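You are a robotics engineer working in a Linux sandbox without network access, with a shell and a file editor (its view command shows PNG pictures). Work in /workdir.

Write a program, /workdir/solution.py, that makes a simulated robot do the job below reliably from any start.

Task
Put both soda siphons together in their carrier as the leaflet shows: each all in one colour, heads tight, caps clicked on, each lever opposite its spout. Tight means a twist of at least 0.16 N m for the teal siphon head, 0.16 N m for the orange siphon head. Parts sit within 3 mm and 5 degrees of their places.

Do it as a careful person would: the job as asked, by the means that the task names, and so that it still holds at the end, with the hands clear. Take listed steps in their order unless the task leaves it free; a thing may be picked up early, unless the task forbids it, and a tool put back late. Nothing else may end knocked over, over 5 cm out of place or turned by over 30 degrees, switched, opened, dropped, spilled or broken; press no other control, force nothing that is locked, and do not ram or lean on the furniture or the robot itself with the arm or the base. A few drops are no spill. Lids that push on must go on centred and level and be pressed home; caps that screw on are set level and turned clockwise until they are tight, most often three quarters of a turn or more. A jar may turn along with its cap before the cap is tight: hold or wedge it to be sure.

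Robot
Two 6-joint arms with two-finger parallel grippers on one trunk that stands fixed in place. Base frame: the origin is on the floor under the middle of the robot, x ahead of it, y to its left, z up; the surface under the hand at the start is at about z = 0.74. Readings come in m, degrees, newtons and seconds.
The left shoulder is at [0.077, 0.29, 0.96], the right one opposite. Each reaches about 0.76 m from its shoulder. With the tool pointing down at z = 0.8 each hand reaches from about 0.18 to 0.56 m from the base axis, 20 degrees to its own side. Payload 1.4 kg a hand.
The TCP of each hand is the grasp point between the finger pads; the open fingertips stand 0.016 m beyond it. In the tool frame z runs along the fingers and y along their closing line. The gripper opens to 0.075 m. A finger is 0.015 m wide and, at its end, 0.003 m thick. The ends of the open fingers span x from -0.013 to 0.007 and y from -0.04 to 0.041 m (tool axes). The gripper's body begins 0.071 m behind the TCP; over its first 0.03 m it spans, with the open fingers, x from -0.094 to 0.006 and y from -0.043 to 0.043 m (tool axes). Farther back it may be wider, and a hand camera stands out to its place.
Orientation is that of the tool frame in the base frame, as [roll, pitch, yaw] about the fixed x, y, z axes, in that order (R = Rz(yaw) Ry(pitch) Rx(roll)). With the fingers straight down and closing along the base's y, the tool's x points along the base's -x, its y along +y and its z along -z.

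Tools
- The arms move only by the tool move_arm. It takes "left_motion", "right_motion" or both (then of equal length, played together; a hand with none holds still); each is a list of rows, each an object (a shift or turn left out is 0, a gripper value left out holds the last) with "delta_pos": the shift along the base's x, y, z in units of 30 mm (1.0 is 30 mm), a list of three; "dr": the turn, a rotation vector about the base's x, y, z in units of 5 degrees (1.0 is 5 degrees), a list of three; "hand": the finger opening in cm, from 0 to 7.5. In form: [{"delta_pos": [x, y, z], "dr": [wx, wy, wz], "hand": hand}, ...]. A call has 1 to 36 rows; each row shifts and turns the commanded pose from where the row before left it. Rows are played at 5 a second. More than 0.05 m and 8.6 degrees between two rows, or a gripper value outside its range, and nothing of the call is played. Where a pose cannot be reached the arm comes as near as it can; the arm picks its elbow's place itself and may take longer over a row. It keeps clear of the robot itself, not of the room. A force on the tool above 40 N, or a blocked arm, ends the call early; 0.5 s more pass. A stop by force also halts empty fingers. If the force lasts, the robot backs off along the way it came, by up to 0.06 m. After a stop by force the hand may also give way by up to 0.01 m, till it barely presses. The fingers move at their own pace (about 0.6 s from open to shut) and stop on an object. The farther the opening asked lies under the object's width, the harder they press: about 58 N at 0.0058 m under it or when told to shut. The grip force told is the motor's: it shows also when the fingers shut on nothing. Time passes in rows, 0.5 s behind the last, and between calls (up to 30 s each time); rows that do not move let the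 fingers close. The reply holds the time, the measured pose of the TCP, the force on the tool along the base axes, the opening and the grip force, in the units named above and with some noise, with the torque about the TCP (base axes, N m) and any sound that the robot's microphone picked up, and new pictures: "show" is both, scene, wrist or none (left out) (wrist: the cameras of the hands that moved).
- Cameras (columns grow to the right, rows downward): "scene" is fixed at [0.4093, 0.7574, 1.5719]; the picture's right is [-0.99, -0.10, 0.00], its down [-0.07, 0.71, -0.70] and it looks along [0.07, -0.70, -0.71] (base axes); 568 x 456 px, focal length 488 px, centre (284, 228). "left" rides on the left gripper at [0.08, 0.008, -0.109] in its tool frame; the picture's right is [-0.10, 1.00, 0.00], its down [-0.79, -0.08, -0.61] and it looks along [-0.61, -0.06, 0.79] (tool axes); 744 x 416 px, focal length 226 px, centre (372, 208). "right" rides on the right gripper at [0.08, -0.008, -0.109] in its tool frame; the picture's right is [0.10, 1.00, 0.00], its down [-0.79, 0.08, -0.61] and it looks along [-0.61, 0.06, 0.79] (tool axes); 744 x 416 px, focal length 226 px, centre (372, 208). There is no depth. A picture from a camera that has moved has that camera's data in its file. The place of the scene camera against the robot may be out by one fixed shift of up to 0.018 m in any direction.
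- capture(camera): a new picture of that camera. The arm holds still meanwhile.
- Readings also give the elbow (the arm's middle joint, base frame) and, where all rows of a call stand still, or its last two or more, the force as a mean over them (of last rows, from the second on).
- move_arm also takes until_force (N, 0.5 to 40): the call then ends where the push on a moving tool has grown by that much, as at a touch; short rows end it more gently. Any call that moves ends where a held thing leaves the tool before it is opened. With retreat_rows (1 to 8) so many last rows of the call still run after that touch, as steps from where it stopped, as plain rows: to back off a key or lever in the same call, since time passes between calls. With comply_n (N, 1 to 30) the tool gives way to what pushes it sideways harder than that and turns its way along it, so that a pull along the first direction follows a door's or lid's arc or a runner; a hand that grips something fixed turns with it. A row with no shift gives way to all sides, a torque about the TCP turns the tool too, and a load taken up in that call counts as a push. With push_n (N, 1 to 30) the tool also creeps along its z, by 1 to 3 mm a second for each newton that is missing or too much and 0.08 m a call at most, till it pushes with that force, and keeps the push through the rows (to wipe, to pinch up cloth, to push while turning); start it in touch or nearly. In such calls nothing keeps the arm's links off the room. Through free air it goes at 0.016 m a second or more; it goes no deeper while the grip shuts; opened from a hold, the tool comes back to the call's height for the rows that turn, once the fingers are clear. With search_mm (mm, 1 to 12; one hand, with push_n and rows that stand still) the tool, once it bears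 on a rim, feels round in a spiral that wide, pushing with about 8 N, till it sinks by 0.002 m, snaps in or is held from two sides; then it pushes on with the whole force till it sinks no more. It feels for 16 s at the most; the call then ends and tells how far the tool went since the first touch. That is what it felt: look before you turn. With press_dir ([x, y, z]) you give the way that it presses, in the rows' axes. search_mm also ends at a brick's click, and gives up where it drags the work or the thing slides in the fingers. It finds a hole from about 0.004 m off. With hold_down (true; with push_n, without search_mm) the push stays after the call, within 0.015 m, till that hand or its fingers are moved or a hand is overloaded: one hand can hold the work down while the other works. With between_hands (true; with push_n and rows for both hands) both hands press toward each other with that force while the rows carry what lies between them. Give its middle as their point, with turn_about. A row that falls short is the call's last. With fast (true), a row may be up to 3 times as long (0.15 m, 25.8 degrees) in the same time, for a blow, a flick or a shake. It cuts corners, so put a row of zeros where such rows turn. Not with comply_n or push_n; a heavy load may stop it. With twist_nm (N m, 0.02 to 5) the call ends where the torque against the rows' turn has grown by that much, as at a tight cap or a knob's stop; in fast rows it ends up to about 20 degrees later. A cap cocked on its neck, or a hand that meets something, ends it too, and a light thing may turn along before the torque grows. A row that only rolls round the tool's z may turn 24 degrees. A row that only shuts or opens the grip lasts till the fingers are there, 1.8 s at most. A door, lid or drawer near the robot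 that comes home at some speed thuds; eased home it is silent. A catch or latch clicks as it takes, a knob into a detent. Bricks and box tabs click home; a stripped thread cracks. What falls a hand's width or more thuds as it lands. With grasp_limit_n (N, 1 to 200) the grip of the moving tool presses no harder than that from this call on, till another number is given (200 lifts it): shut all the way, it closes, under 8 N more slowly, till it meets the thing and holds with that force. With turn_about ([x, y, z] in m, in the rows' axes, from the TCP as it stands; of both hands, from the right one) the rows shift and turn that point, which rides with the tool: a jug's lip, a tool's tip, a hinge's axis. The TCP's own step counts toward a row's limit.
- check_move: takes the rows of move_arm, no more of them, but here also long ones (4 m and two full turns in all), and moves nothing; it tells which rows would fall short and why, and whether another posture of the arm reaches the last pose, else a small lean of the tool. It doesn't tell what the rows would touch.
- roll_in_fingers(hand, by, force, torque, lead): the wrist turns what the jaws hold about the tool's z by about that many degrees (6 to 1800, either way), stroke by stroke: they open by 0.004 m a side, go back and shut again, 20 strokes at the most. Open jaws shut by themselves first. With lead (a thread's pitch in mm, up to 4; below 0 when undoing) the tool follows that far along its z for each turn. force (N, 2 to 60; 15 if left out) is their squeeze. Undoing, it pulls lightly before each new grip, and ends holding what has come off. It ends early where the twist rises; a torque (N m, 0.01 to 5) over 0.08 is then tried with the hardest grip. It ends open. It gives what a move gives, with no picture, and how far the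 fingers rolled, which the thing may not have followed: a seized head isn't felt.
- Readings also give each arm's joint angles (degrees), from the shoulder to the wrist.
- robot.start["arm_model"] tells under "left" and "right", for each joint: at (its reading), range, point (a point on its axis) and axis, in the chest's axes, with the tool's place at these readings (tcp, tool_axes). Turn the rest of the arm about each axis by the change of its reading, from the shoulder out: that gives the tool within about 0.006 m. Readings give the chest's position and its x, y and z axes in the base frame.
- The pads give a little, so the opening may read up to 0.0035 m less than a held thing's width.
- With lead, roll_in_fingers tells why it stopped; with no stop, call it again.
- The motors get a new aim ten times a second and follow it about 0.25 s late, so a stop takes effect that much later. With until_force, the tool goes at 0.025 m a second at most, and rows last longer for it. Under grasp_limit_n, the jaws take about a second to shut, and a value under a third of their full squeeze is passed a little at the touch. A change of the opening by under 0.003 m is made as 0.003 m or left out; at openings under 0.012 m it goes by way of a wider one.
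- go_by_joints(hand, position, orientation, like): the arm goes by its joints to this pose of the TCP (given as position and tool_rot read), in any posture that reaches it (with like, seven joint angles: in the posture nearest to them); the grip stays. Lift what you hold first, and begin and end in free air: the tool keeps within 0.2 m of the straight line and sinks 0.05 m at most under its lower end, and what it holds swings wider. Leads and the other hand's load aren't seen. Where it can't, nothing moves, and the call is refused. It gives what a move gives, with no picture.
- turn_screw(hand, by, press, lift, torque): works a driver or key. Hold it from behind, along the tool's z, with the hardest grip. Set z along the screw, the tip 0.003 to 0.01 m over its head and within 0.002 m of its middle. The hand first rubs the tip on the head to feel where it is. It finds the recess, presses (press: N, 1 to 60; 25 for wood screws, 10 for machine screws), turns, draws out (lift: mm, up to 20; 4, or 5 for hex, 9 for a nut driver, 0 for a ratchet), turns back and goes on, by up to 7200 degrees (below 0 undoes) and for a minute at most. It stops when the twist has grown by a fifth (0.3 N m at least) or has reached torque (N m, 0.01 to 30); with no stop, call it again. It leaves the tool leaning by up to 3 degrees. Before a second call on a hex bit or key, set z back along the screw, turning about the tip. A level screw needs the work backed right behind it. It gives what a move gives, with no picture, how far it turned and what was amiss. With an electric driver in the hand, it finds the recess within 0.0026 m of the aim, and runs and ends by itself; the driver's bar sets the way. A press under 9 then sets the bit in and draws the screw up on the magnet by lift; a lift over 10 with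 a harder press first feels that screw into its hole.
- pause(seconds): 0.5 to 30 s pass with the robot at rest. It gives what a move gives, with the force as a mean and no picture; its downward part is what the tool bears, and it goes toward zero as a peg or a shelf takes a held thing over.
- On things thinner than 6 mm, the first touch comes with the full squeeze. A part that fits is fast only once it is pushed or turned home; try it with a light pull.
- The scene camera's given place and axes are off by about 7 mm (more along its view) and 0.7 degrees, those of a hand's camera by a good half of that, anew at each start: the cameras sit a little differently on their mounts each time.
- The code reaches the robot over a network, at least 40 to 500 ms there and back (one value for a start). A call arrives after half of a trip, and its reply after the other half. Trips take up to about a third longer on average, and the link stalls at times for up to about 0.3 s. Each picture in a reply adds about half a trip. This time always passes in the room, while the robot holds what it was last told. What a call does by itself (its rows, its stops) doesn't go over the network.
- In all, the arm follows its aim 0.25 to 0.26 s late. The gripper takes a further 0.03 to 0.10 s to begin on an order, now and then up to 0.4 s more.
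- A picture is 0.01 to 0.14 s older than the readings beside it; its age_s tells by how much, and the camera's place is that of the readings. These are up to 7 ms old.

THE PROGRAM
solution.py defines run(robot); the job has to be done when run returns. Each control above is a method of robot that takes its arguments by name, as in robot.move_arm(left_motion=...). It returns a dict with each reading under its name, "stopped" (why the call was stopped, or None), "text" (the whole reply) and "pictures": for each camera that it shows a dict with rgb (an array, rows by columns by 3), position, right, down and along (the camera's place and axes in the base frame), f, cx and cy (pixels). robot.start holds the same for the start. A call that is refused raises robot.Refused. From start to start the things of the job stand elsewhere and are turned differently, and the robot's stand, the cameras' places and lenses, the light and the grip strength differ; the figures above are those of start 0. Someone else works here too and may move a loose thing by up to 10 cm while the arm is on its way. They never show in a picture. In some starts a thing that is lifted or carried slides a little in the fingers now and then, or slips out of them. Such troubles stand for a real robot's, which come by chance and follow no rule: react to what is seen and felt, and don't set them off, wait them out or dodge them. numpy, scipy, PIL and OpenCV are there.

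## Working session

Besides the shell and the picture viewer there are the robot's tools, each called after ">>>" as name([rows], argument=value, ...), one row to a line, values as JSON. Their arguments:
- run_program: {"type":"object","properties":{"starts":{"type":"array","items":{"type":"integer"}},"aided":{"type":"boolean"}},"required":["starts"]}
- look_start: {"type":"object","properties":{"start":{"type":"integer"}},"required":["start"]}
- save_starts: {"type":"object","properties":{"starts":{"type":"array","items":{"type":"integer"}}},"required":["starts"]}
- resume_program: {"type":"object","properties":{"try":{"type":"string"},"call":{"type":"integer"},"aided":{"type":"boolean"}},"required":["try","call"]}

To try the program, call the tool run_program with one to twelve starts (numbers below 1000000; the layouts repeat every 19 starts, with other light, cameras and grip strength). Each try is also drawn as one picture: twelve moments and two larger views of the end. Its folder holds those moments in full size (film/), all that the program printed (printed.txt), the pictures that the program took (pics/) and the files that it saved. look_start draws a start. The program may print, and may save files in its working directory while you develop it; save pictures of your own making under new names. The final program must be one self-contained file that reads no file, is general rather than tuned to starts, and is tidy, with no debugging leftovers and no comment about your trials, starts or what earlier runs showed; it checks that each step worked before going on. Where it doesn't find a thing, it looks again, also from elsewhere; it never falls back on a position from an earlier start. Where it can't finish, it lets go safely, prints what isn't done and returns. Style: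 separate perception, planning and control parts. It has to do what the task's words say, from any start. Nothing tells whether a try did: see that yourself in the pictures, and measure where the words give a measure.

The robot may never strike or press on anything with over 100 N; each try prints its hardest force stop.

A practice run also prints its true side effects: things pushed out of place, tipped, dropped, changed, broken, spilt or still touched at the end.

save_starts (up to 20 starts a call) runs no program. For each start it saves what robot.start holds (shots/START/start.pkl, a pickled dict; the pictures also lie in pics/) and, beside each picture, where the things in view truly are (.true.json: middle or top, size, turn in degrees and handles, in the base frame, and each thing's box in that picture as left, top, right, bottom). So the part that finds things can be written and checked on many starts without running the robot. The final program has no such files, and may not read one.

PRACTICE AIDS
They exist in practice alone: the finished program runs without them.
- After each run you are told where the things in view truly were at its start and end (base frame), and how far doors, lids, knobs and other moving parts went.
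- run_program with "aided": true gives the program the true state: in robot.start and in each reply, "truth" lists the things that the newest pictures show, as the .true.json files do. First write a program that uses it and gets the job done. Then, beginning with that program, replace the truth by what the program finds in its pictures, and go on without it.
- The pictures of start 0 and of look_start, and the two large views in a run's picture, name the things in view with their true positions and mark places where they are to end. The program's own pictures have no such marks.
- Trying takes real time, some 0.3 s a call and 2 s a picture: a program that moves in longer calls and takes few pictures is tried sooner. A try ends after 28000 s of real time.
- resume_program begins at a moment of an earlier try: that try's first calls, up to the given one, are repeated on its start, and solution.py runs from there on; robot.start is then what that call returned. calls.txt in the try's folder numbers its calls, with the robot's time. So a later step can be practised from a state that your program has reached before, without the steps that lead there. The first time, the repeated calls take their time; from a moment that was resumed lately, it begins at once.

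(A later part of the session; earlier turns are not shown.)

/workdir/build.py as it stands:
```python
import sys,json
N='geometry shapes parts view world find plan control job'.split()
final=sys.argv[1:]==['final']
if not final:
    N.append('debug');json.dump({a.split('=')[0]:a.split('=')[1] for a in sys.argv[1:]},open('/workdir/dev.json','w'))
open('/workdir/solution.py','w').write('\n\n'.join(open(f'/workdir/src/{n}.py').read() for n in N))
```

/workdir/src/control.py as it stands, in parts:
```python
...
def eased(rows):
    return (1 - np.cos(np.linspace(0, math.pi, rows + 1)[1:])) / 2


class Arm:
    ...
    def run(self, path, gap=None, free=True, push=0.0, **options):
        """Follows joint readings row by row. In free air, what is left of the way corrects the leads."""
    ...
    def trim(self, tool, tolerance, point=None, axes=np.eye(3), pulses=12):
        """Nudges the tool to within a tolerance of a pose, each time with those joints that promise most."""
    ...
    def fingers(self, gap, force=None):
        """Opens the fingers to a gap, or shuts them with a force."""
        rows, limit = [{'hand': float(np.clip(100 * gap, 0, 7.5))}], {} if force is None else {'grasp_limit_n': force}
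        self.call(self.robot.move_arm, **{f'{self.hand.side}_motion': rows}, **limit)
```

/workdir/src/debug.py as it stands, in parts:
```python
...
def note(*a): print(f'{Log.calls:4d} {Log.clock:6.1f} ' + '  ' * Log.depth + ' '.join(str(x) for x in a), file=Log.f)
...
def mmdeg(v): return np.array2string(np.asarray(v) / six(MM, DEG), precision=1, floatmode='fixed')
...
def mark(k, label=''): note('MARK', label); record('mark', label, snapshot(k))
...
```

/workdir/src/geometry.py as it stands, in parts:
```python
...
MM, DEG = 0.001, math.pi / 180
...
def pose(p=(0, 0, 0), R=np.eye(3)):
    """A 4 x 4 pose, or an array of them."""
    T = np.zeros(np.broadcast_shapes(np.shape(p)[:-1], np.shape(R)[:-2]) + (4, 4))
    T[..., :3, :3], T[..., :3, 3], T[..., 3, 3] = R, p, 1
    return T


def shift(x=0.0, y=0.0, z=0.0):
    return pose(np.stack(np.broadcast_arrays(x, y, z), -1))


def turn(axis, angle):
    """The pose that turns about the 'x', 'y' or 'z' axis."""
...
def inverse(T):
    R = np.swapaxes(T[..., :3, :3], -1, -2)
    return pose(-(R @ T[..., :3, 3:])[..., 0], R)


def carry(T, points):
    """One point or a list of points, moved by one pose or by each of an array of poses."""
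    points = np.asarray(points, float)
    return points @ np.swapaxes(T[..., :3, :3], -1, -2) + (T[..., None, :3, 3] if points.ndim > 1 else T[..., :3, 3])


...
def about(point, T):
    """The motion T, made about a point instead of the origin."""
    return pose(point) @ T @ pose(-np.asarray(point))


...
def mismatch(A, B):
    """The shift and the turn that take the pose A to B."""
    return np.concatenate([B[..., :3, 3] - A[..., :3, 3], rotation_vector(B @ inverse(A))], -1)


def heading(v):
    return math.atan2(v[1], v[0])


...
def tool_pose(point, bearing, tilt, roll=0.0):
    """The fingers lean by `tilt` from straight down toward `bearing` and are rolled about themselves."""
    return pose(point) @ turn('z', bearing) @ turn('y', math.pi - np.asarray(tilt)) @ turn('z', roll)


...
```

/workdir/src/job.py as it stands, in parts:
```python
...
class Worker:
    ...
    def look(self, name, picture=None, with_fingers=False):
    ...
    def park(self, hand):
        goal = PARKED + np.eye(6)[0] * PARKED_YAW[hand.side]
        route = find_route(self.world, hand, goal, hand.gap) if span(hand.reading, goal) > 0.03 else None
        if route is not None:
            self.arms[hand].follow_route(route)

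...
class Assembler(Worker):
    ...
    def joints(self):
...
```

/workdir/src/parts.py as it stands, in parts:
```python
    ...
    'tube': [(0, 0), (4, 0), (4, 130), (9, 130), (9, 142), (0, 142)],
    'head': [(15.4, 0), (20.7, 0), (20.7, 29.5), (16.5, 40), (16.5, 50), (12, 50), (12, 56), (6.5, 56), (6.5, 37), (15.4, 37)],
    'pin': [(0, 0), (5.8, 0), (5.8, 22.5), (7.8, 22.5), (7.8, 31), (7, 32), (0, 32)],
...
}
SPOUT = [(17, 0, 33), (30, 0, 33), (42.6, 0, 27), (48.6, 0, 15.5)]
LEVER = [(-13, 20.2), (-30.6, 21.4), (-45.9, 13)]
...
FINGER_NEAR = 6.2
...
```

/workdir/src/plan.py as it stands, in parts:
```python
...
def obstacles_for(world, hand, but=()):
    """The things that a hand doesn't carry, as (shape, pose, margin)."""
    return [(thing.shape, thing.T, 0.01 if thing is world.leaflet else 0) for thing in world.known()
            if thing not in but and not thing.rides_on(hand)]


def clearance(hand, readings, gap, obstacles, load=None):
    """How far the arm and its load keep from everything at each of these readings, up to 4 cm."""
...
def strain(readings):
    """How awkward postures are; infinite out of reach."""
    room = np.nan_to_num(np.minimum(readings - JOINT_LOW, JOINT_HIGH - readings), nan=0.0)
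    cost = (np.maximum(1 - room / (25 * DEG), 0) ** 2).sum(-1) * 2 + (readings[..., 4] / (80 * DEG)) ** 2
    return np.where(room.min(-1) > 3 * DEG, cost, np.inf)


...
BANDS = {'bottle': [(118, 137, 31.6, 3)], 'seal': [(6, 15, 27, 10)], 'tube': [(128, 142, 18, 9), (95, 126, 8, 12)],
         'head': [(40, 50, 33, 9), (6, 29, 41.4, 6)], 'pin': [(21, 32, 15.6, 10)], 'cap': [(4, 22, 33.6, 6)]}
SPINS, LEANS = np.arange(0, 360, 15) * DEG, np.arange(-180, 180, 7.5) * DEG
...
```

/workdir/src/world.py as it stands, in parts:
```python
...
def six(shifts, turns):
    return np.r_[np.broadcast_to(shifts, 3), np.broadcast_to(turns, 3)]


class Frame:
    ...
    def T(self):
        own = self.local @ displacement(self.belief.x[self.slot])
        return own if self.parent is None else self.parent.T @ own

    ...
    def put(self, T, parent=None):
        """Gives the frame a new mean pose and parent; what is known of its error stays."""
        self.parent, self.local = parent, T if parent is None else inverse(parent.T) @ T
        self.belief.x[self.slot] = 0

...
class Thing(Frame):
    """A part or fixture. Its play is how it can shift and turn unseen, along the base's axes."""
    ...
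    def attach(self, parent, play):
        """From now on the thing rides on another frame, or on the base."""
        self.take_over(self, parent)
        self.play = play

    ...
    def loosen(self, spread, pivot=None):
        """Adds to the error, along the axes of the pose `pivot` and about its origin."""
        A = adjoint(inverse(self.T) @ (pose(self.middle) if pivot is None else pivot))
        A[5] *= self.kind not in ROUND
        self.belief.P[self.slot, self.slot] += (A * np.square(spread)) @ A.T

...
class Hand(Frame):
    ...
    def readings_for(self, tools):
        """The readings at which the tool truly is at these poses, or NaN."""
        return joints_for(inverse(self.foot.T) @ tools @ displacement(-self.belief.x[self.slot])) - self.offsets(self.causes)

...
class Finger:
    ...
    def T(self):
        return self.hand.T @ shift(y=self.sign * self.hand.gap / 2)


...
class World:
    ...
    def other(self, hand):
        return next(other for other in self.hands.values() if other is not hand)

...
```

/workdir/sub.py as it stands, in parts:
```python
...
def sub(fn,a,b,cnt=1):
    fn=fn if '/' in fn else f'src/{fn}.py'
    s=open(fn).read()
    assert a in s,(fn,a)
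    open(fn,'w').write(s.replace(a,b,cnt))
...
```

```bash
cd /workdir && cat src/control.py src/job.py
```

```text
# ======================================================================================
# Control: one arm
# ======================================================================================

class Setback(Exception):
    """Something didn't go as planned; the step may be tried anew."""


def eased(rows):
    return (1 - np.cos(np.linspace(0, math.pi, rows + 1)[1:])) / 2


class Arm:
    """Drives an arm joint by joint. Each joint is a spring with dry friction, so its command has to lead it."""
    STIFFNESS = np.array([80, 80, 80, 10, 10, 10.0])
    FRICTION = np.array([0.4, 1.3, 1.1, 1.0, 0.7, 0.6]) * DEG
    BREAKAWAY, PULSE_GAIN = np.array([0.8, 2.1, 1.2, 1.15, 0.95, 0.75]) * DEG, 2.2
    ROW = six(0.046, 8 * DEG)
    SUBSETS = np.array(list(itertools.product((0, 1), repeat=6)))[1:]

    def __init__(self, robot, world, hand):
        self.robot, self.world, self.hand = robot, world, hand
        self.leads, self.kicks = np.outer((1, -1), self.FRICTION), np.outer((1, -1), self.BREAKAWAY)
        self.command, self.heard, self.burden = hand.reading.copy(), '', 0.0

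    def yielding(self, force, reading=None):
        """How far the joints' commands must lie off for the tool to exert a force."""
        frames = self.hand.frames(self.hand.reading if reading is None else reading)
        return joint_twists(frames, frames[6, :3, 3])[:3].T @ force / self.STIFFNESS

    @property
    def slack(self):
        """The commands' offset at which no joint creeps."""
        return self.leads.mean(0) + self.yielding(self.burden * UP)

    def call(self, method, path=None, **arguments):
        try:
            reply = method(**arguments)
        except self.robot.Refused as refusal:
            raise Setback(f'a move of the {self.hand.name} was refused: {refusal}') from refusal
        self.hand.follow(reply, path)
        self.world.other(self.hand).follow(reply)
        self.heard += ' '.join(line for line in reply['text'].split('\n') if 'sound' in line or 'heard' in line)
        if reply['stopped']:
            self.command = self.hand.joints_in(reply)
            raise Setback(reply['stopped'])
        return reply

    def send(self, commands, path=None, gap=None, **options):
        """Plays joint commands as rows, split up where a row would be too long."""
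        stations = [self.command]
        for command in commands:
            step = mismatch(forward(stations[-1]), forward(command)) / self.ROW
            stations += list(np.linspace(stations[-1], command, 2 + int(max(norm(step[:3]), norm(step[3:]))))[1:])
        for first in range(0, len(stations) - 1, 36):
            own = np.array(stations[first:first + 37])
            steps = mismatch(forward(own[:-1]), forward(own[1:])) / six(0.03, 5 * DEG)
            rows = [{'delta_pos': step[:3].tolist(), 'dr': step[3:].tolist()} for step in steps]
            if gap is not None:
                rows[0]['hand'] = float(np.clip(100 * gap, 0, 7.5))
            self.command = own[-1]
            reply = self.call(self.robot.move_arm, own if path is None else path, **{f'{self.hand.side}_motion': rows}, **options)
        return reply

    def run(self, path, gap=None, free=True, push=0.0, **options):
        """Follows joint readings row by row. In free air, what is left of the way corrects the leads."""
        if not np.isfinite(path).all():
            raise Setback(f"the {self.hand.name} can't reach there")
        start, centre = self.hand.reading, self.slack
        moving = np.ptp(np.vstack([start, path]), axis=0) > 0.3 * DEG
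        commands, way, turned_at = [], np.zeros(6), start
        for k, q in enumerate(path):
            ahead = path[min(k + 2, len(path) - 1)] - (path[k - 1] if k else start)
            new_way = np.where(moving & (abs(ahead) > 0.1 * DEG), np.sign(ahead), way)
            kick, turned_at = 1 + 0.3 * (new_way != way), np.where(new_way != way, q, turned_at)
            way = new_way
            lead = way * kick * (self.leads[0] - self.leads[1]) / 2 + self.yielding(-push * min(1, (k + 1) / 3) * UP, q)
            commands.append(np.where(moving, q, start) + centre + lead)
        self.send([*commands, commands[-1], commands[-1], np.where(moving, path[-1], start) + centre], path, gap, **options)
        if free:
            miss = (path[-1] - self.hand.reading).clip(-DEG, DEG) * (abs(path[-1] - turned_at) > 2 * DEG)
            self.leads += 0.4 * miss * (way == np.array([[1], [-1]]))

    def follow_route(self, route, gap=None):
        path = [self.hand.reading]
        for q in route:
            path += list(path[-1] + np.outer(eased(3 + int(span(path[-1], q) / 0.028)), q - path[-1]))
        self.run(np.array(path[1:]), gap)

    def glide(self, tool, step=0.012, **options):
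        """Moves the tool along a straight line, by about `step` in each row."""
        way = mismatch(self.hand.T, tool)
        rows = 2 + int(max(norm(way[:3]), 0.15 * norm(way[3:])) / step)
        self.run(self.hand.readings_for(between(self.hand.T, tool, eased(rows))), **options)

    def pulse(self, turns):
        """Turns joints by about so much with one short kick, and learns how hard they need to be kicked."""
        start, ways = self.hand.reading, np.sign(turns) == np.array([[1], [-1]])
        kick = (self.kicks * ways).sum(0) + self.PULSE_GAIN * turns
        self.send([start + self.slack + kick, start + self.slack + turns], [start + turns])
        miss = turns - (self.hand.reading - start)
        self.kicks += ways * np.clip(0.8 * miss, -0.25 * DEG, 0.25 * DEG)
        self.kicks = np.outer((1, -1), self.BREAKAWAY) * np.clip(abs(self.kicks) / self.BREAKAWAY, 0.4, 1.8)

    def error(self, tool, point, tolerance, axes=np.eye(3)):
        """What is left of the way to `tool` at a point that rides with it, and the joints' effects, in tolerances."""
        T = self.hand.T
        weights = block_diag(axes.T, axes.T) / tolerance[:, None]
        miss = mismatch(pose(point), tool @ inverse(T) @ pose(point))
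        return weights @ miss, weights @ joint_twists(self.hand.frames(self.hand.reading), point)

    def trim(self, tool, tolerance, point=None, axes=np.eye(3), pulses=12):
        """Nudges the tool to within a tolerance of a pose, each time with those joints that promise most."""
        held = np.zeros(3) if point is None else carry(inverse(self.hand.T), point)
        for _ in range(pulses):
            miss, J = self.error(tool, carry(self.hand.T, held), tolerance, axes)
            if abs(miss).max() < 1:
                return True
            effects, options = (J * J).sum(0), []
            for used in self.SUBSETS:
                turns = np.linalg.solve((J * used).T @ (J * used) + np.diag(0.1 * effects), (J * used).T @ miss)
                left = miss - J @ turns
                options.append((left @ left + effects @ (0.1 * turns ** 2 + used * (0.07 * DEG) ** 2), turns))
            turns = min(options, key=lambda option: option[0])[1]
            if span(turns, 0) > 0.014:
                self.glide(tool)
            else:
                self.pulse(turns)
        return abs(self.error(tool, carry(self.hand.T, held), tolerance, axes)[0]).max() < 1

    def press(self, force, direction=-UP):
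        """Pushes with about that force for a moment, and lets up again."""
        rest, push = self.hand.reading + self.slack, self.yielding(force * direction)
        rows = 2 + int(force / 4)
        self.send([rest + push * t for t in (*np.linspace(0, 1, rows + 1)[1:], 1, *np.linspace(1, 0, rows // 2 + 2)[1:])], [self.hand.reading])

    def fingers(self, gap, force=None):
        """Opens the fingers to a gap, or shuts them with a force."""
        rows, limit = [{'hand': float(np.clip(100 * gap, 0, 7.5))}], {} if force is None else {'grasp_limit_n': force}
        self.call(self.robot.move_arm, **{f'{self.hand.side}_motion': rows}, **limit)
# ======================================================================================
# Control: looking about and moving things
# ======================================================================================

# Tool poses of the left hand that overlook the table from a safe height: x, y, bearing, tilt, roll.
LOOKOUTS = [(0.37, 0.12, -30, 10, -15), (0.48, 0.14, 0, 30, 20), (0.48, 0.42, -5, 30, -20), (0.35, 0.42, 30, 8, 25)]
# For each kind of part: the grip's force and its weight in N, and how high it is lifted.
HANDLING = {'bottle': (40, 1.0, 0.06), 'seal': (1.5, 0, 0.04), 'tube': (20, 0, 0.075), 'head': (40, 0.4, 0.045),
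            'pin': (25, 0.2, 0.04), 'cap': (25, 0.1, 0.04)}
IN_GRIP = six((MM, 0.15 * MM, MM), (0.5 * DEG, 2 * DEG, 0.5 * DEG))


class Worker:
    """Both arms and all cameras, working on the estimate of the world."""

    def __init__(self, robot):
        self.robot, self.world = robot, World(robot.start)
        self.arms = {hand: Arm(robot, self.world, hand) for hand in self.world.hands.values()}
        self.random = np.random.default_rng(0)

    # ---- Looking

    def look(self, name, picture=None, with_fingers=False):
        world = self.world
        view = world.view_of(name, picture or self.robot.capture(camera=name)['pictures'][name])
        if with_fingers:
            world.fit(view, world.hands[name].fingers)
        sightings = world.track(view)
        world.remember(view)
        return sightings

    def find(self, things, views, near=None):
        """Seeks in the latest views those of the things that aren't known."""
        world = self.world
        finder, new = Finder(world, world.views[-views:]), []
        for thing in (thing for thing in things if not thing.found):
            T, agreement = finder.best_pose(thing, near)
            if agreement > (0.15 if thing.kind == 'pin' else 0.25):
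                spread = six((6 * MM, 6 * MM, 0), (0, 0, 8 * DEG)) + (thing.kind == 'head') * six(0.2 * MM, 2 * DEG)
                thing.reset(finder.with_spin(thing, T), spread, Thing.SLIDES, camera=finder.views[-1].camera)
                new.append(thing)
        if world.stand in new:
            for tube, sign in zip(world.tubes, (1, -1)):
                if not tube.found and not tube.upset:
                    tube.reset(world.stand.T @ shift(sign * STAND_HOLE, 0, STAND_FLOOR), six((0.3 * MM, 0.3 * MM, 0), (DEG, DEG, 0)),
                               Thing.FIXED, world.stand)
                    new.append(tube)
        for view in finder.views if new else []:
            world.fit(view, new)

    def tour(self, hand, wanted, scatter=0.0):
        """Looks over the hand's half of the table, seeking the wanted things in each picture."""
        sign = 1 if hand.side == 'left' else -1
        for k, lookout in enumerate(LOOKOUTS[::sign]):
            x, y, bearing, tilt, roll = self.random.normal(lookout, scatter * np.array([0.03, 0.06, 15, 6, 15]))
            tool = tool_pose((x, sign * y, 0.99 + 0.03 * scatter), sign * bearing * DEG, tilt * DEG, sign * roll * DEG)
            empty = self.world.load_of(hand) is None
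            if self.travel(hand, hand.readings_for(tool), (0.075, 0.03)[k % 2] if empty else None, needed=False):
                self.look(hand.side, with_fingers=empty and not scatter)
                self.find(wanted, 3)
        self.park(hand)

    def survey(self):
        """Finds the big things first and learns the arms' errors from them, then finds the small ones."""
        world, pictures = self.world, self.robot.start['pictures']
        big = [world.carrier, *world.bottles, world.stand]
        self.look('scene', pictures['scene'])
        self.find(big, 1)
        for side in world.hands:
            self.look(side, pictures[side], with_fingers=True)
        self.find(big, 3)
        for hand in world.hands.values():
            self.tour(hand, big)
        self.look('scene')
        world.leaflet.reset(Finder(world, world.views).leaflet_pose(), np.zeros(6), Thing.SLIDES)
        self.find([thing for thing in world.things if thing.kind != 'tube'], World.MEMORY)

    def search(self, thing):
        """Seeks a thing that isn't known or isn't where it was: first around its last place, then all over the table."""
        world, last = self.world, thing.middle if thing.found or thing.upset else None
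        thing.found = False
        for name in world.cameras:
            self.look(name)
        self.find([thing], 3)
        for hand in () if last is None else sorted(self.arms, key=lambda hand: norm(last - hand.foot.T[:3, 3])):
            if not thing.found and self.watch(hand, np.array([[*last[:2], TABLE + 0.05]]), nearest=0.28, jitter=0.7):
                self.look(hand.side)
                self.find([thing], 3)
        for hand in [*self.arms] * 2:
            if not thing.found:
                self.tour(hand, [thing], scatter=1.0)
                self.find([thing], 6)
        if not thing.found:
            raise Setback(f'the {thing.name} is nowhere to be seen')

    # ---- Moving through free air

    def travel(self, hand, goal, gap=None, needed=True, then=()):
        """Takes a hand to a posture; the other one makes way for that, and for the postures that come then."""
        world, other = self.world, self.world.other(hand)
        widest = max(hand.gap, gap or 0)
        if np.isfinite(strain(goal)) and (needed or clearance(hand, goal[None], widest, obstacles_for(world, hand))[0] > 0.015):
            for making_way in (False, True):
                if making_way:
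                    self.park(other)
                postures = np.vstack([goal, *then])
                if making_way or min(clearance(hand, postures, widest, other.bodies()) - clearance(hand, postures, widest, [])) > -0.01:
                    route = find_route(world, hand, goal, widest)
                    if route is not None:
                        self.arms[hand].follow_route(route, gap)
                        return True
        if needed:
            raise Setback(f'the {hand.name} finds no free way')
        return False

    def park(self, hand):
        goal = PARKED + np.eye(6)[0] * PARKED_YAW[hand.side]
        route = find_route(self.world, hand, goal, hand.gap) if span(hand.reading, goal) > 0.03 else None
        if route is not None:
            self.arms[hand].follow_route(route)

    def watch(self, hand, points, **wishes):
        """Takes a hand's camera to where it sees the points."""
        goal = find_viewpoint(self.world, hand, points, **wishes)
        route = None if goal is None else find_route(self.world, hand, goal, hand.gap)
        if route is not None and span(hand.reading, goal) > 0.02:
            self.arms[hand].follow_route(route)
        return route is not None

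    def hover(self, leg, gap=None):
        hand = leg.hand
        self.travel(hand, hand.readings_for(shift(z=leg.rise) @ leg.tool), gap, then=[hand.readings_for(leg.tool)])

    def rise(self, hand, height, **options):
        self.arms[hand].glide(shift(z=height) @ hand.T, **options)

    # ---- Taking and letting go

    def check_sight(self, hand, *things):
        """Looks with a hand's camera, and makes sure that the things are still where they are believed."""
        load = self.world.load_of(hand)
        if load is not None:
            load.loosen(0.3 * IN_GRIP, pose(hand.T[:3, 3], hand.T[:3, :3]))
        self.look(hand.side)
        for thing in things:
            if thing.missed:
                raise Setback(f"the {thing.name} isn't where it was")

    def take(self, part, leg):
        hand, arm = leg.hand, self.arms[leg.hand]
        grasp = inverse(part.T) @ leg.tool
        self.hover(leg, leg.width + OPENING)
        part.loosen(part.play)
        self.check_sight(hand, part)
        if norm(mismatch(leg.tool, part.T @ grasp)[:3]) > 0.012:
            raise Setback(f'the {part.name} has shifted')
        arm.trim(shift(z=leg.rise) @ part.T @ grasp, six((3 * MM, 3 * MM, 10 * MM), 4 * DEG))
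        arm.glide(shift(z=4 * MM) @ part.T @ grasp)
        self.check_sight(hand, part)
        arm.trim(part.T @ grasp, six(MM, 2 * DEG))
        self.grip(hand, part, leg.width)
        self.rise(hand, leg.rise)
        self.check_sight(hand, part)

    def grip(self, hand, part, width):
        """Shuts the fingers, which centre the part and square it up."""
        force, weight, _ = HANDLING[part.kind]
        self.arms[hand].fingers(0, force)
        if not -5 * MM < hand.gap - width < 2 * MM:
            part.loosen(4 * part.play)
            self.arms[hand].fingers(width + OPENING)
            raise Setback(f'the fingers missed the {part.name}')
        held = inverse(hand.T) @ part.T
        nearest = held[:3, 3] - (held[:3, 3] @ held[:3, 2]) * held[:3, 2]
        squaring = np.cross(held[:3, 2], held[:3, 2] * (1, 0, 1))
        held = shift(y=-nearest[1]) @ about(nearest, displacement(six(0, squaring))) @ held
        part.reset(hand.T @ held, np.zeros(6), Thing.LOOSE, hand)
        part.loosen(IN_GRIP, hand.T)
        part.loosen(six(0, (0, 0, 4 * DEG)), part.T)
        self.arms[hand].burden = weight

    def release(self, hand, part, support, play, opening=OPENING):
        self.arms[hand].burden = 0.0
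        part.attach(support, play)
        self.arms[hand].fingers(hand.gap + opening)

    def set_down(self, part, leg):
        hand, arm = leg.hand, self.arms[leg.hand]
        self.hover(leg)
        self.check_sight(hand, part)
        arm.glide(shift(z=7 * MM) @ leg.place @ inverse(part.T) @ hand.T)
        self.check_sight(hand, part)
        arm.trim(shift(z=MM) @ leg.place @ inverse(part.T) @ hand.T, six((5 * MM, 5 * MM, 1.2 * MM), (1.5 * DEG, 1.5 * DEG, 4 * DEG)), part.middle)
        landing = pose((part.middle - carry(leg.place, part.shape.middle)) * (1, 1, 0)) @ leg.place
        self.release(hand, part, None, Thing.SLIDES)
        part.reset(landing, 2 * Thing.SLIDES + (part.kind == 'head') * six(0.2 * MM, DEG), Thing.SLIDES)
        self.rise(hand, leg.rise)
        self.check_sight(hand, part)

    def bring(self, part, goals, rise):
        """Gets hold of a part so that it can go to one of the goals, and hovers with it over that one."""
        for _ in range(9):
            leg = next_leg(self.world, part, goals(), (HANDLING[part.kind][2], rise))
            if leg is None:
                break
            if part.parent not in self.arms:
                self.take(part, leg)
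            elif leg.at_goal:
                self.hover(leg)
                return leg
            else:
                self.set_down(part, leg)
        raise Setback(f'there is no way to bring the {part.name} to its place')


# ======================================================================================
# The job
# ======================================================================================

class Joint:
    """How a part sits on its base: where, how deep in, and how nearly it must be aimed."""

    def __init__(self, part, base, place, depth, aim):
        self.part, self.base, self.place, self.depth, self.aim = part, base, place, depth * MM, aim * MM

    def goals(self):
        return self.base.T @ self.place @ turn('z', SPINS[:1 if self.part.kind == 'cap' else None])

    def seat(self):
        """The part's pose once it is home; all but caps may keep the turn that they have."""
        T = self.base.T @ self.place
        spin = 0 if self.part.kind == 'cap' else heading((inverse(T) @ self.part.T)[:2, 0])
        return T @ turn('z', spin)

    def offset(self):
        """Where the part is, seen from its seat."""
        return mismatch(np.eye(4), inverse(self.seat()) @ self.part.T)


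class Assembler(Worker):
    """Puts the parts together."""

    def joints(self):
        world = self.world
        seals, tubes, pins = (sorted(pair, key=lambda part: -part.T[1, 3]) for pair in (world.seals, world.tubes, world.pins))
        return ([Joint(bottle, world.carrier, shift(0, y, POCKET_FLOOR), 33, 0.8) for bottle, y in zip(world.bottles, (POCKET_Y, -POCKET_Y))]
                + [Joint(*pair, shift(z=0.148), 7, 0.3) for pair in zip(seals, world.bottles)]
                + [Joint(*pair, shift(z=0.033), 130, 0.35) for pair in zip(tubes, world.bottles)]
                + [Joint(*pair, shift(z=0.138), 33, 0.35) for pair in zip(world.heads, world.bottles)]
                + [Joint(*pair, shift(z=0.0335), 22.5, 0.3) for pair in zip(pins, world.heads)]
                + [Joint(*pair, shift(z=0.05), 15.5, 0.3) for pair in zip(world.caps, world.heads)])

    def look_at_joint(self, hand, joint, watched):
        self.check_sight(hand, joint.part, joint.base)
        if watched:
            self.look(self.world.other(hand).side)

    def call_observer(self, hand, joint):
        """Brings the other hand's camera to see the joint from the side."""
        seat, eye = joint.seat(), hand.camera.T[:3, 3]
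        points = carry(seat, np.outer([0.004, 0.008, 0.012], UP) + joint.depth * UP)
        seated = hand.readings_for(seat @ inverse(joint.part.T) @ hand.T)
        return self.watch(self.world.other(hand), points, across=unit((points[0] - eye) * (1, 1, 0)),
                          also_clear=hand.bodies(seated) if np.isfinite(seated).all() else (), through=[joint.part])

    def enter(self, hand, joint, watched):
        """Aims the part at its hole along the arc that the shoulder alone will give, then lowers it along that arc."""
        arm, part = self.arms[hand], joint.part
        for looks in itertools.count():
            entry = joint.seat() @ shift(z=joint.depth)
            frames = hand.frames(hand.reading)
            arc = joint_twists(frames, entry[:3, 3])[:3, 1]
            start = pose(-unit(arc) * 3.5 * MM) @ entry @ inverse(part.T) @ hand.T
            tolerance, axes = six((joint.aim, joint.aim, 1.5 * MM), (1.2 * DEG, 1.2 * DEG, 2 * DEG)), along(np.zeros(3), arc)[:3, :3]
            if looks > 4 or looks and abs(arm.error(start, part.T[:3, 3], tolerance, axes)[0]).max() < 1.3:
                break
            arm.trim(start, tolerance, part.T[:3, 3], axes, pulses=16)
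            self.look_at_joint(hand, joint, watched)
        goal = max(joint.depth - 0.006, 0.002)
        for _ in range(8):
            left = joint.offset()[2] - goal
            if left < 0.7 * MM:
                return True
            before = joint.offset()[2]
            arm.pulse(np.eye(6)[1] * min(left, 0.003) / norm(arc))
        return False

    def insert(self, joint):
        part = joint.part
        hand = self.bring(part, joint.goals, joint.depth + 0.025).hand
        arm = self.arms[hand]
        joint.base.loosen(joint.base.play)
        self.check_sight(hand, part, joint.base)
        watched = self.call_observer(hand, joint)
        arm.glide(joint.seat() @ shift(z=joint.depth + 0.008) @ inverse(part.T) @ hand.T)
        self.look_at_joint(hand, joint, watched)
        entered = self.enter(hand, joint, watched)
        self.look_at_joint(hand, joint, watched)
        if not entered:
            raise Setback(f"the {part.name} doesn't go in")
        arm.glide(joint.seat() @ inverse(part.T) @ hand.T, step=0.005, free=False)
        self.look_at_joint(hand, joint, watched)
        self.release(hand, part, joint.base, Thing.LOOSE)
        part.loosen(Thing.LOOSE)
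        self.rise(hand, 0.045)
        self.look_at_joint(hand, joint, watched)


def run(robot):
    assembler = Assembler(robot)
    assembler.survey()
    for joint in assembler.joints():
        assembler.insert(joint)
```

```bash
cd /workdir && cat src/debug.py; cat e4.py; echo ------; cat e5.py; echo -----; cat v.py; echo ----; cat g.py; echo; cat sub.py
```

```text
# ---- development only
import pickle, time, traceback, sys, os, json
np.set_printoptions(precision=2, suppress=True, linewidth=200)
DEV = json.load(open('/workdir/dev.json'))
class Log:
    f = open('log.txt', 'w', buffering=1); data = open('log.pkl', 'wb'); calls = 0; clock = 0; depth = 0; worker = None; looks = 0
def note(*a): print(f'{Log.calls:4d} {Log.clock:6.1f} ' + '  ' * Log.depth + ' '.join(str(x) for x in a), file=Log.f)
def record(*a): pickle.dump((Log.calls, *a), Log.data); Log.data.flush()
def mmdeg(v): return np.array2string(np.asarray(v) / six(MM, DEG), precision=1, floatmode='fixed')
def snapshot(k):
    w = k.world; frames = [w.cameras['scene'], *w.things, *w.hands.values()]
    return dict(x=w.belief.x.copy(), P=w.belief.P.copy(), balances=w.balances,
                things=[dict(local=t.local, parent=None if t.parent is None else frames.index(t.parent), found=t.found, missed=t.missed, upset=t.upset, play=t.play) for t in w.things],
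                cams={n: c.local for n, c in w.cameras.items()},
                hands={s: dict(reading=h.reading, causes=h.causes, gap=h.gap, last_way=h.last_way) for s, h in w.hands.items()},
                arms={h.side: {n: np.copy(v) if isinstance(v, np.ndarray) else v for n, v in a.__dict__.items() if n not in ('robot', 'world', 'hand')} for h, a in k.arms.items()})
def restore(k, s):
    w = k.world; frames = [w.cameras['scene'], *w.things, *w.hands.values()]
    w.belief.x, w.belief.P, w.balances = s['x'].copy(), s['P'].copy(), s['balances']
    for t, d in zip(w.things, s['things']):
        t.__dict__.update(d); t.parent = None if d['parent'] is None else frames[d['parent']]
    for n, c in w.cameras.items(): c.local = s['cams'][n]
    for n, h in w.hands.items():
        h.__dict__.update(s['hands'][n]); k.arms[h].__dict__.update(s['arms'][n])
def records(run):
    f = open(f'/workdir/runs/{run}/log.pkl', 'rb')
    while True:
        try: yield pickle.load(f)
        except Exception: return
class Spy:
    def __init__(s, robot): s.robot, s.start, s.Refused, s.truth = robot, robot.start, robot.Refused, None
    def __getattr__(s, name):
        def call(**k):
            out = getattr(s.robot, name)(**k)
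            Log.calls += 1; Log.clock = out.get('clock', Log.clock); s.truth = out.get('truth', s.truth)
            extra = [l for l in out['text'].split('\n') if l and not l.startswith(('left_', 'right_', 'chest', 'clock', 'left joints', 'right joints', 'stops so far'))]
            extra = [l for l in extra if not l.startswith('truth')]
            if extra and name != 'capture': note('  TEXT', extra)
            record('call', name, k, {n: v for n, v in out.items() if n != 'pictures'})
            return out
        return call
def traced(cls, name, say=lambda *a, **k: '', after=None):
    f = getattr(cls, name)
    def g(*a, **k):
        s = say(*a, **k)
        if s is not None: note(name, s)
        Log.depth += s is not None
        try: r = f(*a, **k)
        except Setback as e:
            if not hasattr(e, 'told'): e.told = 1; note('SETBACK', e)
            raise
        finally: Log.depth -= s is not None
        if after: after(r, *a, **k)
        return r
    setattr(cls, name, g)
def legsay(k, part, leg): return f'{part.name} {leg.hand.side} lean {math.degrees(math.acos(-leg.grasp[2, 2])):.0f} at {leg.place[:3, 3]} q {np.round(leg.hand.readings_for(leg.tool) / DEG)}'
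_view_of = World.view_of
def view_of(w, name, picture):
    v = _view_of(w, name, picture); v.picture = picture; return v
World.view_of = view_of
_track = World.track
def track(w, view):
    before = snapshot(Log.worker); c0 = view.camera.T; T0 = {t: inverse(c0) @ t.T for t in w.known()}
    r = _track(w, view)
    record('look', view.name, before, w.belief.x.copy(), {**view.picture, 'rgb': cv2.imencode('.png', view.picture['rgb'])[1]})
    c1 = view.camera.T
    jump = lambda t: norm(carry(T0[t], t.shape.middle) - carry(inverse(c1), t.middle)) / MM
    note('look', view.name, 'cam', '%.1fmm %.2fdeg' % (norm(c1[:3, 3] - c0[:3, 3]) / MM, norm(rotation_vector(c1 @ inverse(c0))) / DEG),
         ' '.join(f'{t.colour[0]}{t.kind}:{s.length:.0f}/{10 * min(s.coloured, .94):.0f}{10 * min(s.edged, .94):.0f}' + (f'^{jump(t):.1f}' if jump(t) > 1 else '') for t, s in r.items() if s.length > 25),
         *[f'MISSED:{t.name}' for t in w.known() if t.missed])
    return r
World.track = track
_run, _pulse = Arm.run, Arm.pulse
def run_(a, path, *x, **k):
    q0 = a.hand.reading; leads = a.leads.copy(); _run(a, path, *x, **k)
    record('run', a.hand.side, q0, path, a.hand.reading, leads, a.burden)
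    note('run', a.hand.side, len(path), 'rows miss', np.round((a.hand.reading - path[-1]) / DEG, 1), mmdeg(mismatch(forward(path[-1]), forward(a.hand.reading))))
def pulse_(a, turns):
    q0 = a.hand.reading; kicks = a.kicks.copy(); _pulse(a, turns)
    record('pulse', a.hand.side, q0, turns, a.hand.reading, kicks, a.leads.copy(), a.burden)
    if DEV.get('pulses'): note('pulse', turns / DEG, '->', (a.hand.reading - q0) / DEG)
Arm.run, Arm.pulse = run_, pulse_
_trim = Arm.trim
def trim_(a, tool, tolerance, point=None, axes=np.eye(3), **k):
    n = Log.calls; held = np.zeros(3) if point is None else carry(inverse(a.hand.T), point)
    e = lambda: mmdeg(a.error(tool, carry(a.hand.T, held), tolerance, axes)[0] * tolerance)
    e0 = e(); r = _trim(a, tool, tolerance, point, axes, **k); note('trim', Log.calls - n, 'calls', e0, '->', e(), r); return r
Arm.trim = trim_
traced(Arm, 'fingers', lambda *a, **k: None, lambda r, a, *x, **k: note('fingers', x, f'{a.hand.gap / MM:.1f}'))
traced(Worker, 'take', legsay); traced(Worker, 'set_down', legsay)
traced(Worker, 'search', lambda k, t: t.name); traced(Worker, 'park', lambda k, h: h.side); traced(Worker, 'survey')
traced(Worker, 'watch', lambda k, h, *a, **kw: h.side, lambda r, k, h, p, **kw: note('watching', r, 'from', (h.camera.T[:3, 3] - p.mean(0)) / MM))
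traced(Finder, 'best_pose', lambda *a: None, lambda r, f, t, *a: note('find', t.name, f'{r[1]:.2f}', None if r[0] is None else r[0][:3, 3]))
traced(Assembler, 'look_at_joint', lambda *a: None, lambda r, k, h, j, *a: note('OFFSET', mmdeg(j.offset()), '+-', mmdeg(j.part.doubt(j.base, j.part.T[:3, 3]))))
traced(Assembler, 'enter', lambda *a: '', lambda r, k, h, j, *a: note('entered', r, mmdeg(j.offset())))
def step_say(k, j, *a):
    record('step', j.part.name, k.world.things.index(j.part), snapshot(k)); print(Log.calls, j.part.name, end='; ')
    if j.part.kind == DEV.get('stop'): raise SystemExit
    return 'STEP ' + j.part.name
traced(Assembler, 'insert', step_say)
_init = Worker.__init__
def init_(k, robot):
    Log.worker = k; _init(k, robot)
Worker.__init__ = init_
def resumed(robot):
    """The assembler as it was at that call of that run."""
    name, call = DEV['resume'].split(':'); call = int(call); start = snap = None
    for r in records(name):
        if r[1] == 'start': start = r[2]
        if r[0] <= call and r[1] in ('look', 'step', 'mark'): snap = r[3] if r[1] == 'look' else r[-1]; at = r[0]
    now, robot.start = robot.start, start; record('start', start)
    k = Assembler(robot); restore(k, snap); Log.calls, Log.clock = call, now['clock']; robot.truth = now.get('truth')
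    note('RESUMED', name, call, 'snapshot of', at, [np.round((h.joints_in(now) - h.reading) / DEG, 1) for h in k.arms])
    return k
def mark(k, label=''): note('MARK', label); record('mark', label, snapshot(k))
def truth(k, *names):
    for t in k.robot.truth or []:
        if any(n in t['name'] for n in names): note('TRUTH', t['name'], t['centre'], 'yaw', t['yaw'], 'tilt', t['tilt'], t['foot_top_z'], {n: v for n, v in t.items() if n not in ('name', 'centre', 'yaw', 'tilt', 'foot_top_z', 'size')})
_main = run
def run(robot):
    t0 = time.time(); robot = Spy(robot)
    try:
        if DEV.get('resume'): k = resumed(robot)
        else: record('start', robot.start); k = None
        if DEV.get('script'): exec(open('/workdir/' + DEV['script']).read(), globals()); script(k or Assembler(robot))
        else: _main(robot)
    except SystemExit: pass
    except Exception:
        s = traceback.format_exc(); note(s); print(s[-200:])
    print(f'\n{Log.calls} calls, {Log.clock:.0f} s, real {time.time() - t0:.0f} s, cpu {time.process_time():.0f} s, {__import__("resource").getrusage(0).ru_maxrss // 1024} MB')
def tell(k,hand,label=''):
    tr={t['name']:t for t in k.robot.truth}
    h,b,c=(tr.get(n) for n in('teal siphon head','teal siphon bottle','siphon carrier'))
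    note('STATE',label,'head',h and (h['yaw'],h['tilt'],h['foot_top_z'][0]),'bottle',b and (b['centre'],b['yaw'],b['tilt']),'carrier',c and (c['centre'],c['yaw']))
def reach(k,hand,c,sign,gap):
    a=np.arange(0,150,5)*DEG*sign
    q=hand.readings_for(pose(c)@turn('z',a)@pose(-c)@hand.T);ok=np.isfinite(strain(q))
    n=len(ok) if ok.all() else ok.argmin()
    w=k.world
    cl=clearance(hand,q[:n],gap,obstacles_for(w,hand,[w.heads[0],w.tubes[0],w.seals[0]])+w.other(hand).bodies())
    n=n if (cl>0.008).all() else (cl>0.008).argmin()
    return a[max(n-1,0)]
def swing(k,hand,c,a,**o):
    n=3+int(abs(a)/(5*DEG))
    k.arms[hand].run(hand.readings_for(pose(c)@turn('z',a*eased(n))@pose(-c)@hand.T),free=False,**o)
def script(k):
    w=k.world;js=k.joints();j=js[6];part=j.part;hand=w.hands['left'];arm=k.arms[hand]
    k.park(w.other(hand))
    c=j.seat()[:3,3]
    note('range',reach(k,hand,c,1,0.045)/DEG,reach(k,hand,c,-1,0.045)/DEG)
    part.attach(j.base,Thing.LOOSE)
    for s in range(3):
        a=reach(k,hand,c,-1,0.045);a=max(a,-80*DEG)
        k.robot.capture(camera='left');tell(k,hand,'before')
        for half in range(2):
            swing(k,hand,c,a/2);k.robot.capture(camera='left');tell(k,hand,f'swung {a/2/DEG:.0f}')
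        arm.fingers(0.043)
        k.robot.capture(camera='left');tell(k,hand,'open')
        part.put(about(c,turn('z',a))@part.T,j.base)
        b=min(reach(k,hand,c,1,0.045),80*DEG);swing(k,hand,c,b)
        arm.fingers(0,20)
    k.robot.capture(camera='left');tell(k,hand,'end')
------
def tell(k,hand,label=''):
    tr={t['name']:t for t in k.robot.truth}
    h,b,c=(tr.get(n) for n in('teal siphon head','teal siphon bottle','siphon carrier'))
    note('STATE',label,'head',h and (h['yaw'],h['tilt'],h['foot_top_z'][0]),'bottle',b and (b['centre'],b['yaw'],b['tilt']),'carrier',c and (c['centre'],c['yaw']))
def reach(k,hand,c,sign,gap):
    a=np.arange(0,150,5)*DEG*sign
    q=hand.readings_for(pose(c)@turn('z',a)@pose(-c)@hand.T);ok=np.isfinite(strain(q))
    n=len(ok) if ok.all() else ok.argmin()
    w=k.world
    cl=clearance(hand,q[:n],gap,obstacles_for(w,hand,[w.heads[0],w.tubes[0],w.seals[0]])+w.other(hand).bodies())
    n=n if (cl>0.008).all() else (cl>0.008).argmin()
    return a[max(n-1,0)]
def swing(k,hand,c,a,**o):
    n=3+int(abs(a)/(5*DEG))
    k.arms[hand].run(hand.readings_for(pose(c)@turn('z',a*eased(n))@pose(-c)@hand.T),free=False,**o)
def script(k):
    w=k.world;js=k.joints();j=js[6];part=j.part;hand=w.hands['left'];arm=k.arms[hand]
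    c=j.seat()[:3,3];o=w.other(hand)
    k.park(o)
    def st(l): k.robot.capture(camera='left');tell(k,hand,l)
    part.attach(j.base,Thing.LOOSE)
    arm.press(8);st('pressed 8')
    arm.press(15);st('pressed 15')
    arm.fingers(0.043);swing(k,hand,c,45*DEG);
    for s,p in enumerate((5,5,10,10,10,15)):
        arm.fingers(0,25)
        swing(k,hand,c,-80*DEG,push=p);st(f'swung {p}')
        arm.fingers(0.043)
        swing(k,hand,c,80*DEG)
    st('end')
-----
"""v.py run scale cols call[b] ...   whole pictures;  v.py run z:thing[:i]:radius_mm[:dz] cols call..  zoom"""
exec(open('/workdir/dev.py').read())
r=Run(sys.argv[1]);ims=[]
for c in sys.argv[4:]:
    v=r.at(int(c.rstrip('bn')),'b' not in c);m='n' not in c
    if sys.argv[2][0]=='z':
        _,name,i,rad,dz,size=(sys.argv[2].split(':')+['0','400'][len(sys.argv[2].split(':'))-4:])
        t=r.thing(name.replace('_',' '),int(i));ims.append(zoom(r.w,v,carry(t.T,t.shape.middle*[0,0,1]+[0,0,float(dz)*MM]),float(rad)*MM,int(size),f'{v.call} {v.name}',m))
    else: ims.append(show(r.w,v,float(sys.argv[2]),None,f'{v.call} {v.name}',m))
grid(ims,int(sys.argv[3]))
----
"""g.py run first last key...  readings of calls"""
import sys,pickle,glob
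run=sorted(glob.glob(f'/workdir/runs/{sys.argv[1]}*'))[0];f=open(run+'/log.pkl','rb')
while True:
    try: r=pickle.load(f)
    except Exception: break
    if r[1]=='call' and int(sys.argv[2])<=r[0]<=int(sys.argv[3]):
        print(r[0],r[2],r[4].get('clock'),*[f'{k}={r[4].get(k)}' for k in sys.argv[4:]])

import os
os.chdir('/workdir')
def sub(fn,a,b,cnt=1):
    fn=fn if '/' in fn else f'src/{fn}.py'
    s=open(fn).read()
    assert a in s,(fn,a)
    open(fn,'w').write(s.replace(a,b,cnt))
def span_sub(fn,a,b,new):
    """replace from the start of a up to (not including) b"""
    fn=fn if '/' in fn else f'src/{fn}.py'
    s=open(fn).read();i=s.index(a);j=len(s) if b is None else s.index(b,i+1)
    open(fn,'w').write(s[:i]+new+s[j:])
```

```bash
cd /workdir && cat > /tmp/p.py <<'EOF'
exec(open('/workdir/sub.py').read())
sub('parts',"""    'head': [(15.4, 0), (20.7, 0), (20.7, 29.5), (16.5, 40), (16.5, 50), (12, 50), (12, 56), (6.5, 56), (6.5, 37), (15.4, 37)],""",
"""    'head': [(15.4, 0), (20.6, 0), (20.6, 30.9), (17.7, 35.5), (16.6, 37.8), (16.6, 46.3), (12.6, 46.3), (12.6, 55.8), (6.5, 55.8),
             (6.5, 37), (15.4, 37)],""")
sub('parts',"SPOUT = [(17, 0, 33), (30, 0, 33), (42.6, 0, 27), (48.6, 0, 15.5)]","SPOUT = [(17, 0, 32.8), (30.7, 0, 32.8), (44.5, 0, 25.6), (47.3, 0, 15.7)]")
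sub('plan',"'head': [(40, 50, 33, 9)","'head': [(38, 47, 33.2, 9)")
sub('job',"shift(z=0.05), 15.5","shift(z=0.0463), 9.5")
EOF
python3 /tmp/p.py
cat > e6.py <<'EOF'
def tell(k,hand,label=''):
    tr={t['name']:t for t in k.robot.truth}
    h,b,c=(tr.get(n) for n in('teal siphon head','teal siphon bottle','siphon carrier'))
    note('STATE',label,'head',h and (h['yaw'],h['tilt'],h['foot_top_z'][0]),'bottle',b and (b['centre'],b['yaw'],b['tilt']),'carrier',c and (c['centre'],c['yaw']))
def side_grasp(axis,bearing,lean,low):
    G=tool_pose((0,0,0),0,lean)@shift(MM,0,-0.009)
    z=carry(G,np.array([(FINGER_NEAR,0,16)])*MM)[0,2]
    return pose(axis)@turn('z',bearing)@shift(z=low-z)@G
def script(k):
    w=k.world;js=k.joints();j=js[6];part=j.part;hand=w.hands['left'];arm=k.arms[hand]
    o=w.other(hand);k.park(o)
    arm.fingers(0.047);arm.burden=0
    part.attach(j.base,Thing.LOOSE);part.loosen(six(1.5*MM,3*DEG))
    k.look('left');tell(k,hand,'start')
    lean=75*DEG;B=np.arange(-120,121,5)*DEG
    q=hand.readings_for(side_grasp(part.T[:3,3],B,lean,0.040))
    for b,qq in zip(B,q):
        if np.isfinite(strain(qq)): note(round(b/DEG),np.round(qq/DEG),round(float(strain(qq)),2),clearance(hand,qq[None],0.047,obstacles_for(w,hand,[part,w.tubes[0],w.seals[0]]))/MM)
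    now=heading(hand.T[:2,2]);note('now',now/DEG)
    ok=np.isfinite(strain(q))&(q[:,2]>45*DEG)&(abs(q[:,4])<70*DEG)
    hi=B[ok].max();lo=max(B[ok].min(),hi-90*DEG);note('window',hi/DEG,lo/DEG)
    def swing(a,b,low,**o):
        n=3+int(abs(a-b)/(5*DEG))
        arm.run(hand.readings_for(side_grasp(part.T[:3,3],a+(b-a)*eased(n),lean,low)),**o)
    for s,p in enumerate((5,5,5,5,5,5,8,8,8,8,8,8)):
        swing(now,hi,0.042)
        k.look('left')
        arm.trim(side_grasp(part.T[:3,3],hi,lean,0.040),six(MM,2*DEG))
        arm.fingers(0,25)
        c=part.T[:3,3]
        swing(hi,lo,0.040,push=p,free=False)
        part.put(about(c,turn('z',lo-hi))@part.T,j.base)
        arm.fingers(0.047)
        part.loosen(six(MM,(2*DEG,2*DEG,8*DEG)));j.base.loosen(six(0.7*MM,DEG));w.carrier.loosen(w.carrier.play)
        k.look('left');tell(k,hand,f'swung {p}');note('SEEN',mmdeg(mismatch(np.eye(4),inverse(j.base.T)@part.T)))
        now=lo
        mark(k,s)
EOF
python3 build.py script=e6.py resume=015_start0:251
```

```text
(no output)
```

>>> resume_program(try="015_start0", call=251, aided=true)

```text
start 0: the program ran to its end; ended at 659 s after 94 calls; force stops 0; side effects: none; picture: runs/018_start0/film.png
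truly, at the start (base frame, m): teal siphon bottle middle [0.461, 0.403, 0.817], turned -59.0 degrees; rubber neck seal middle [0.484, 0.303, 0.747], turned 65.0 degrees; dip tube middle [0.479, -0.183, 0.819], turned -115.0 degrees; brass valve pin middle [0.449, 0.036, 0.756], turned 96.0 degrees; orange siphon bottle middle [0.564, 0.221, 0.817], turned 79.0 degrees; rubber neck seal middle [0.41, 0.047, 0.747], turned 91.0 degrees; dip tube middle [0.452, -0.241, 0.819], turned -115.0 degrees; brass valve pin middle [0.545, -0.345, 0.756], turned 4.0 degrees; teal siphon head middle [0.625, -0.257, 0.756], turned 91.0 degrees; teal lever cap middle [0.635, -0.171, 0.754], turned 176.0 degrees; orange siphon head middle [0.687, -0.354, 0.756], turned 22.0 degrees; orange lever cap middle [0.454, -0.34, 0.754], turned 94.0 degrees; siphon carrier middle [0.55, 0.02, 0.762], turned -90.0 degrees; tube stand middle [0.466, -0.212, 0.769], turned -115.0 degrees
truly, at the end (base frame, m): teal siphon bottle middle [0.549, 0.083, 0.829], turned -108.0 degrees; brass valve pin middle [0.449, 0.036, 0.756], turned 96.0 degrees; orange siphon bottle middle [0.551, -0.042, 0.829], turned 48.0 degrees; rubber neck seal middle [0.41, 0.047, 0.747], turned 91.0 degrees; dip tube middle [0.452, -0.24, 0.819], turned -115.0 degrees; brass valve pin middle [0.545, -0.345, 0.756], turned 4.0 degrees; teal siphon head middle [0.562, 0.091, 0.925], turned 123.0 degrees; teal lever cap middle [0.635, -0.171, 0.754], turned 176.0 degrees; orange siphon head middle [0.687, -0.354, 0.756], turned 22.0 degrees; orange lever cap middle [0.454, -0.34, 0.754], turned 94.0 degrees; siphon carrier middle [0.55, 0.02, 0.762], turned -90.0 degrees; soda siphon leaflet middle [0.845, -0.022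, 0.873], turned -110.0 degrees; tube stand middle [0.466, -0.211, 0.769], turned -115.0 degrees

345 calls, 658 s, real 388 s, cpu 13 s, 349 MB
```

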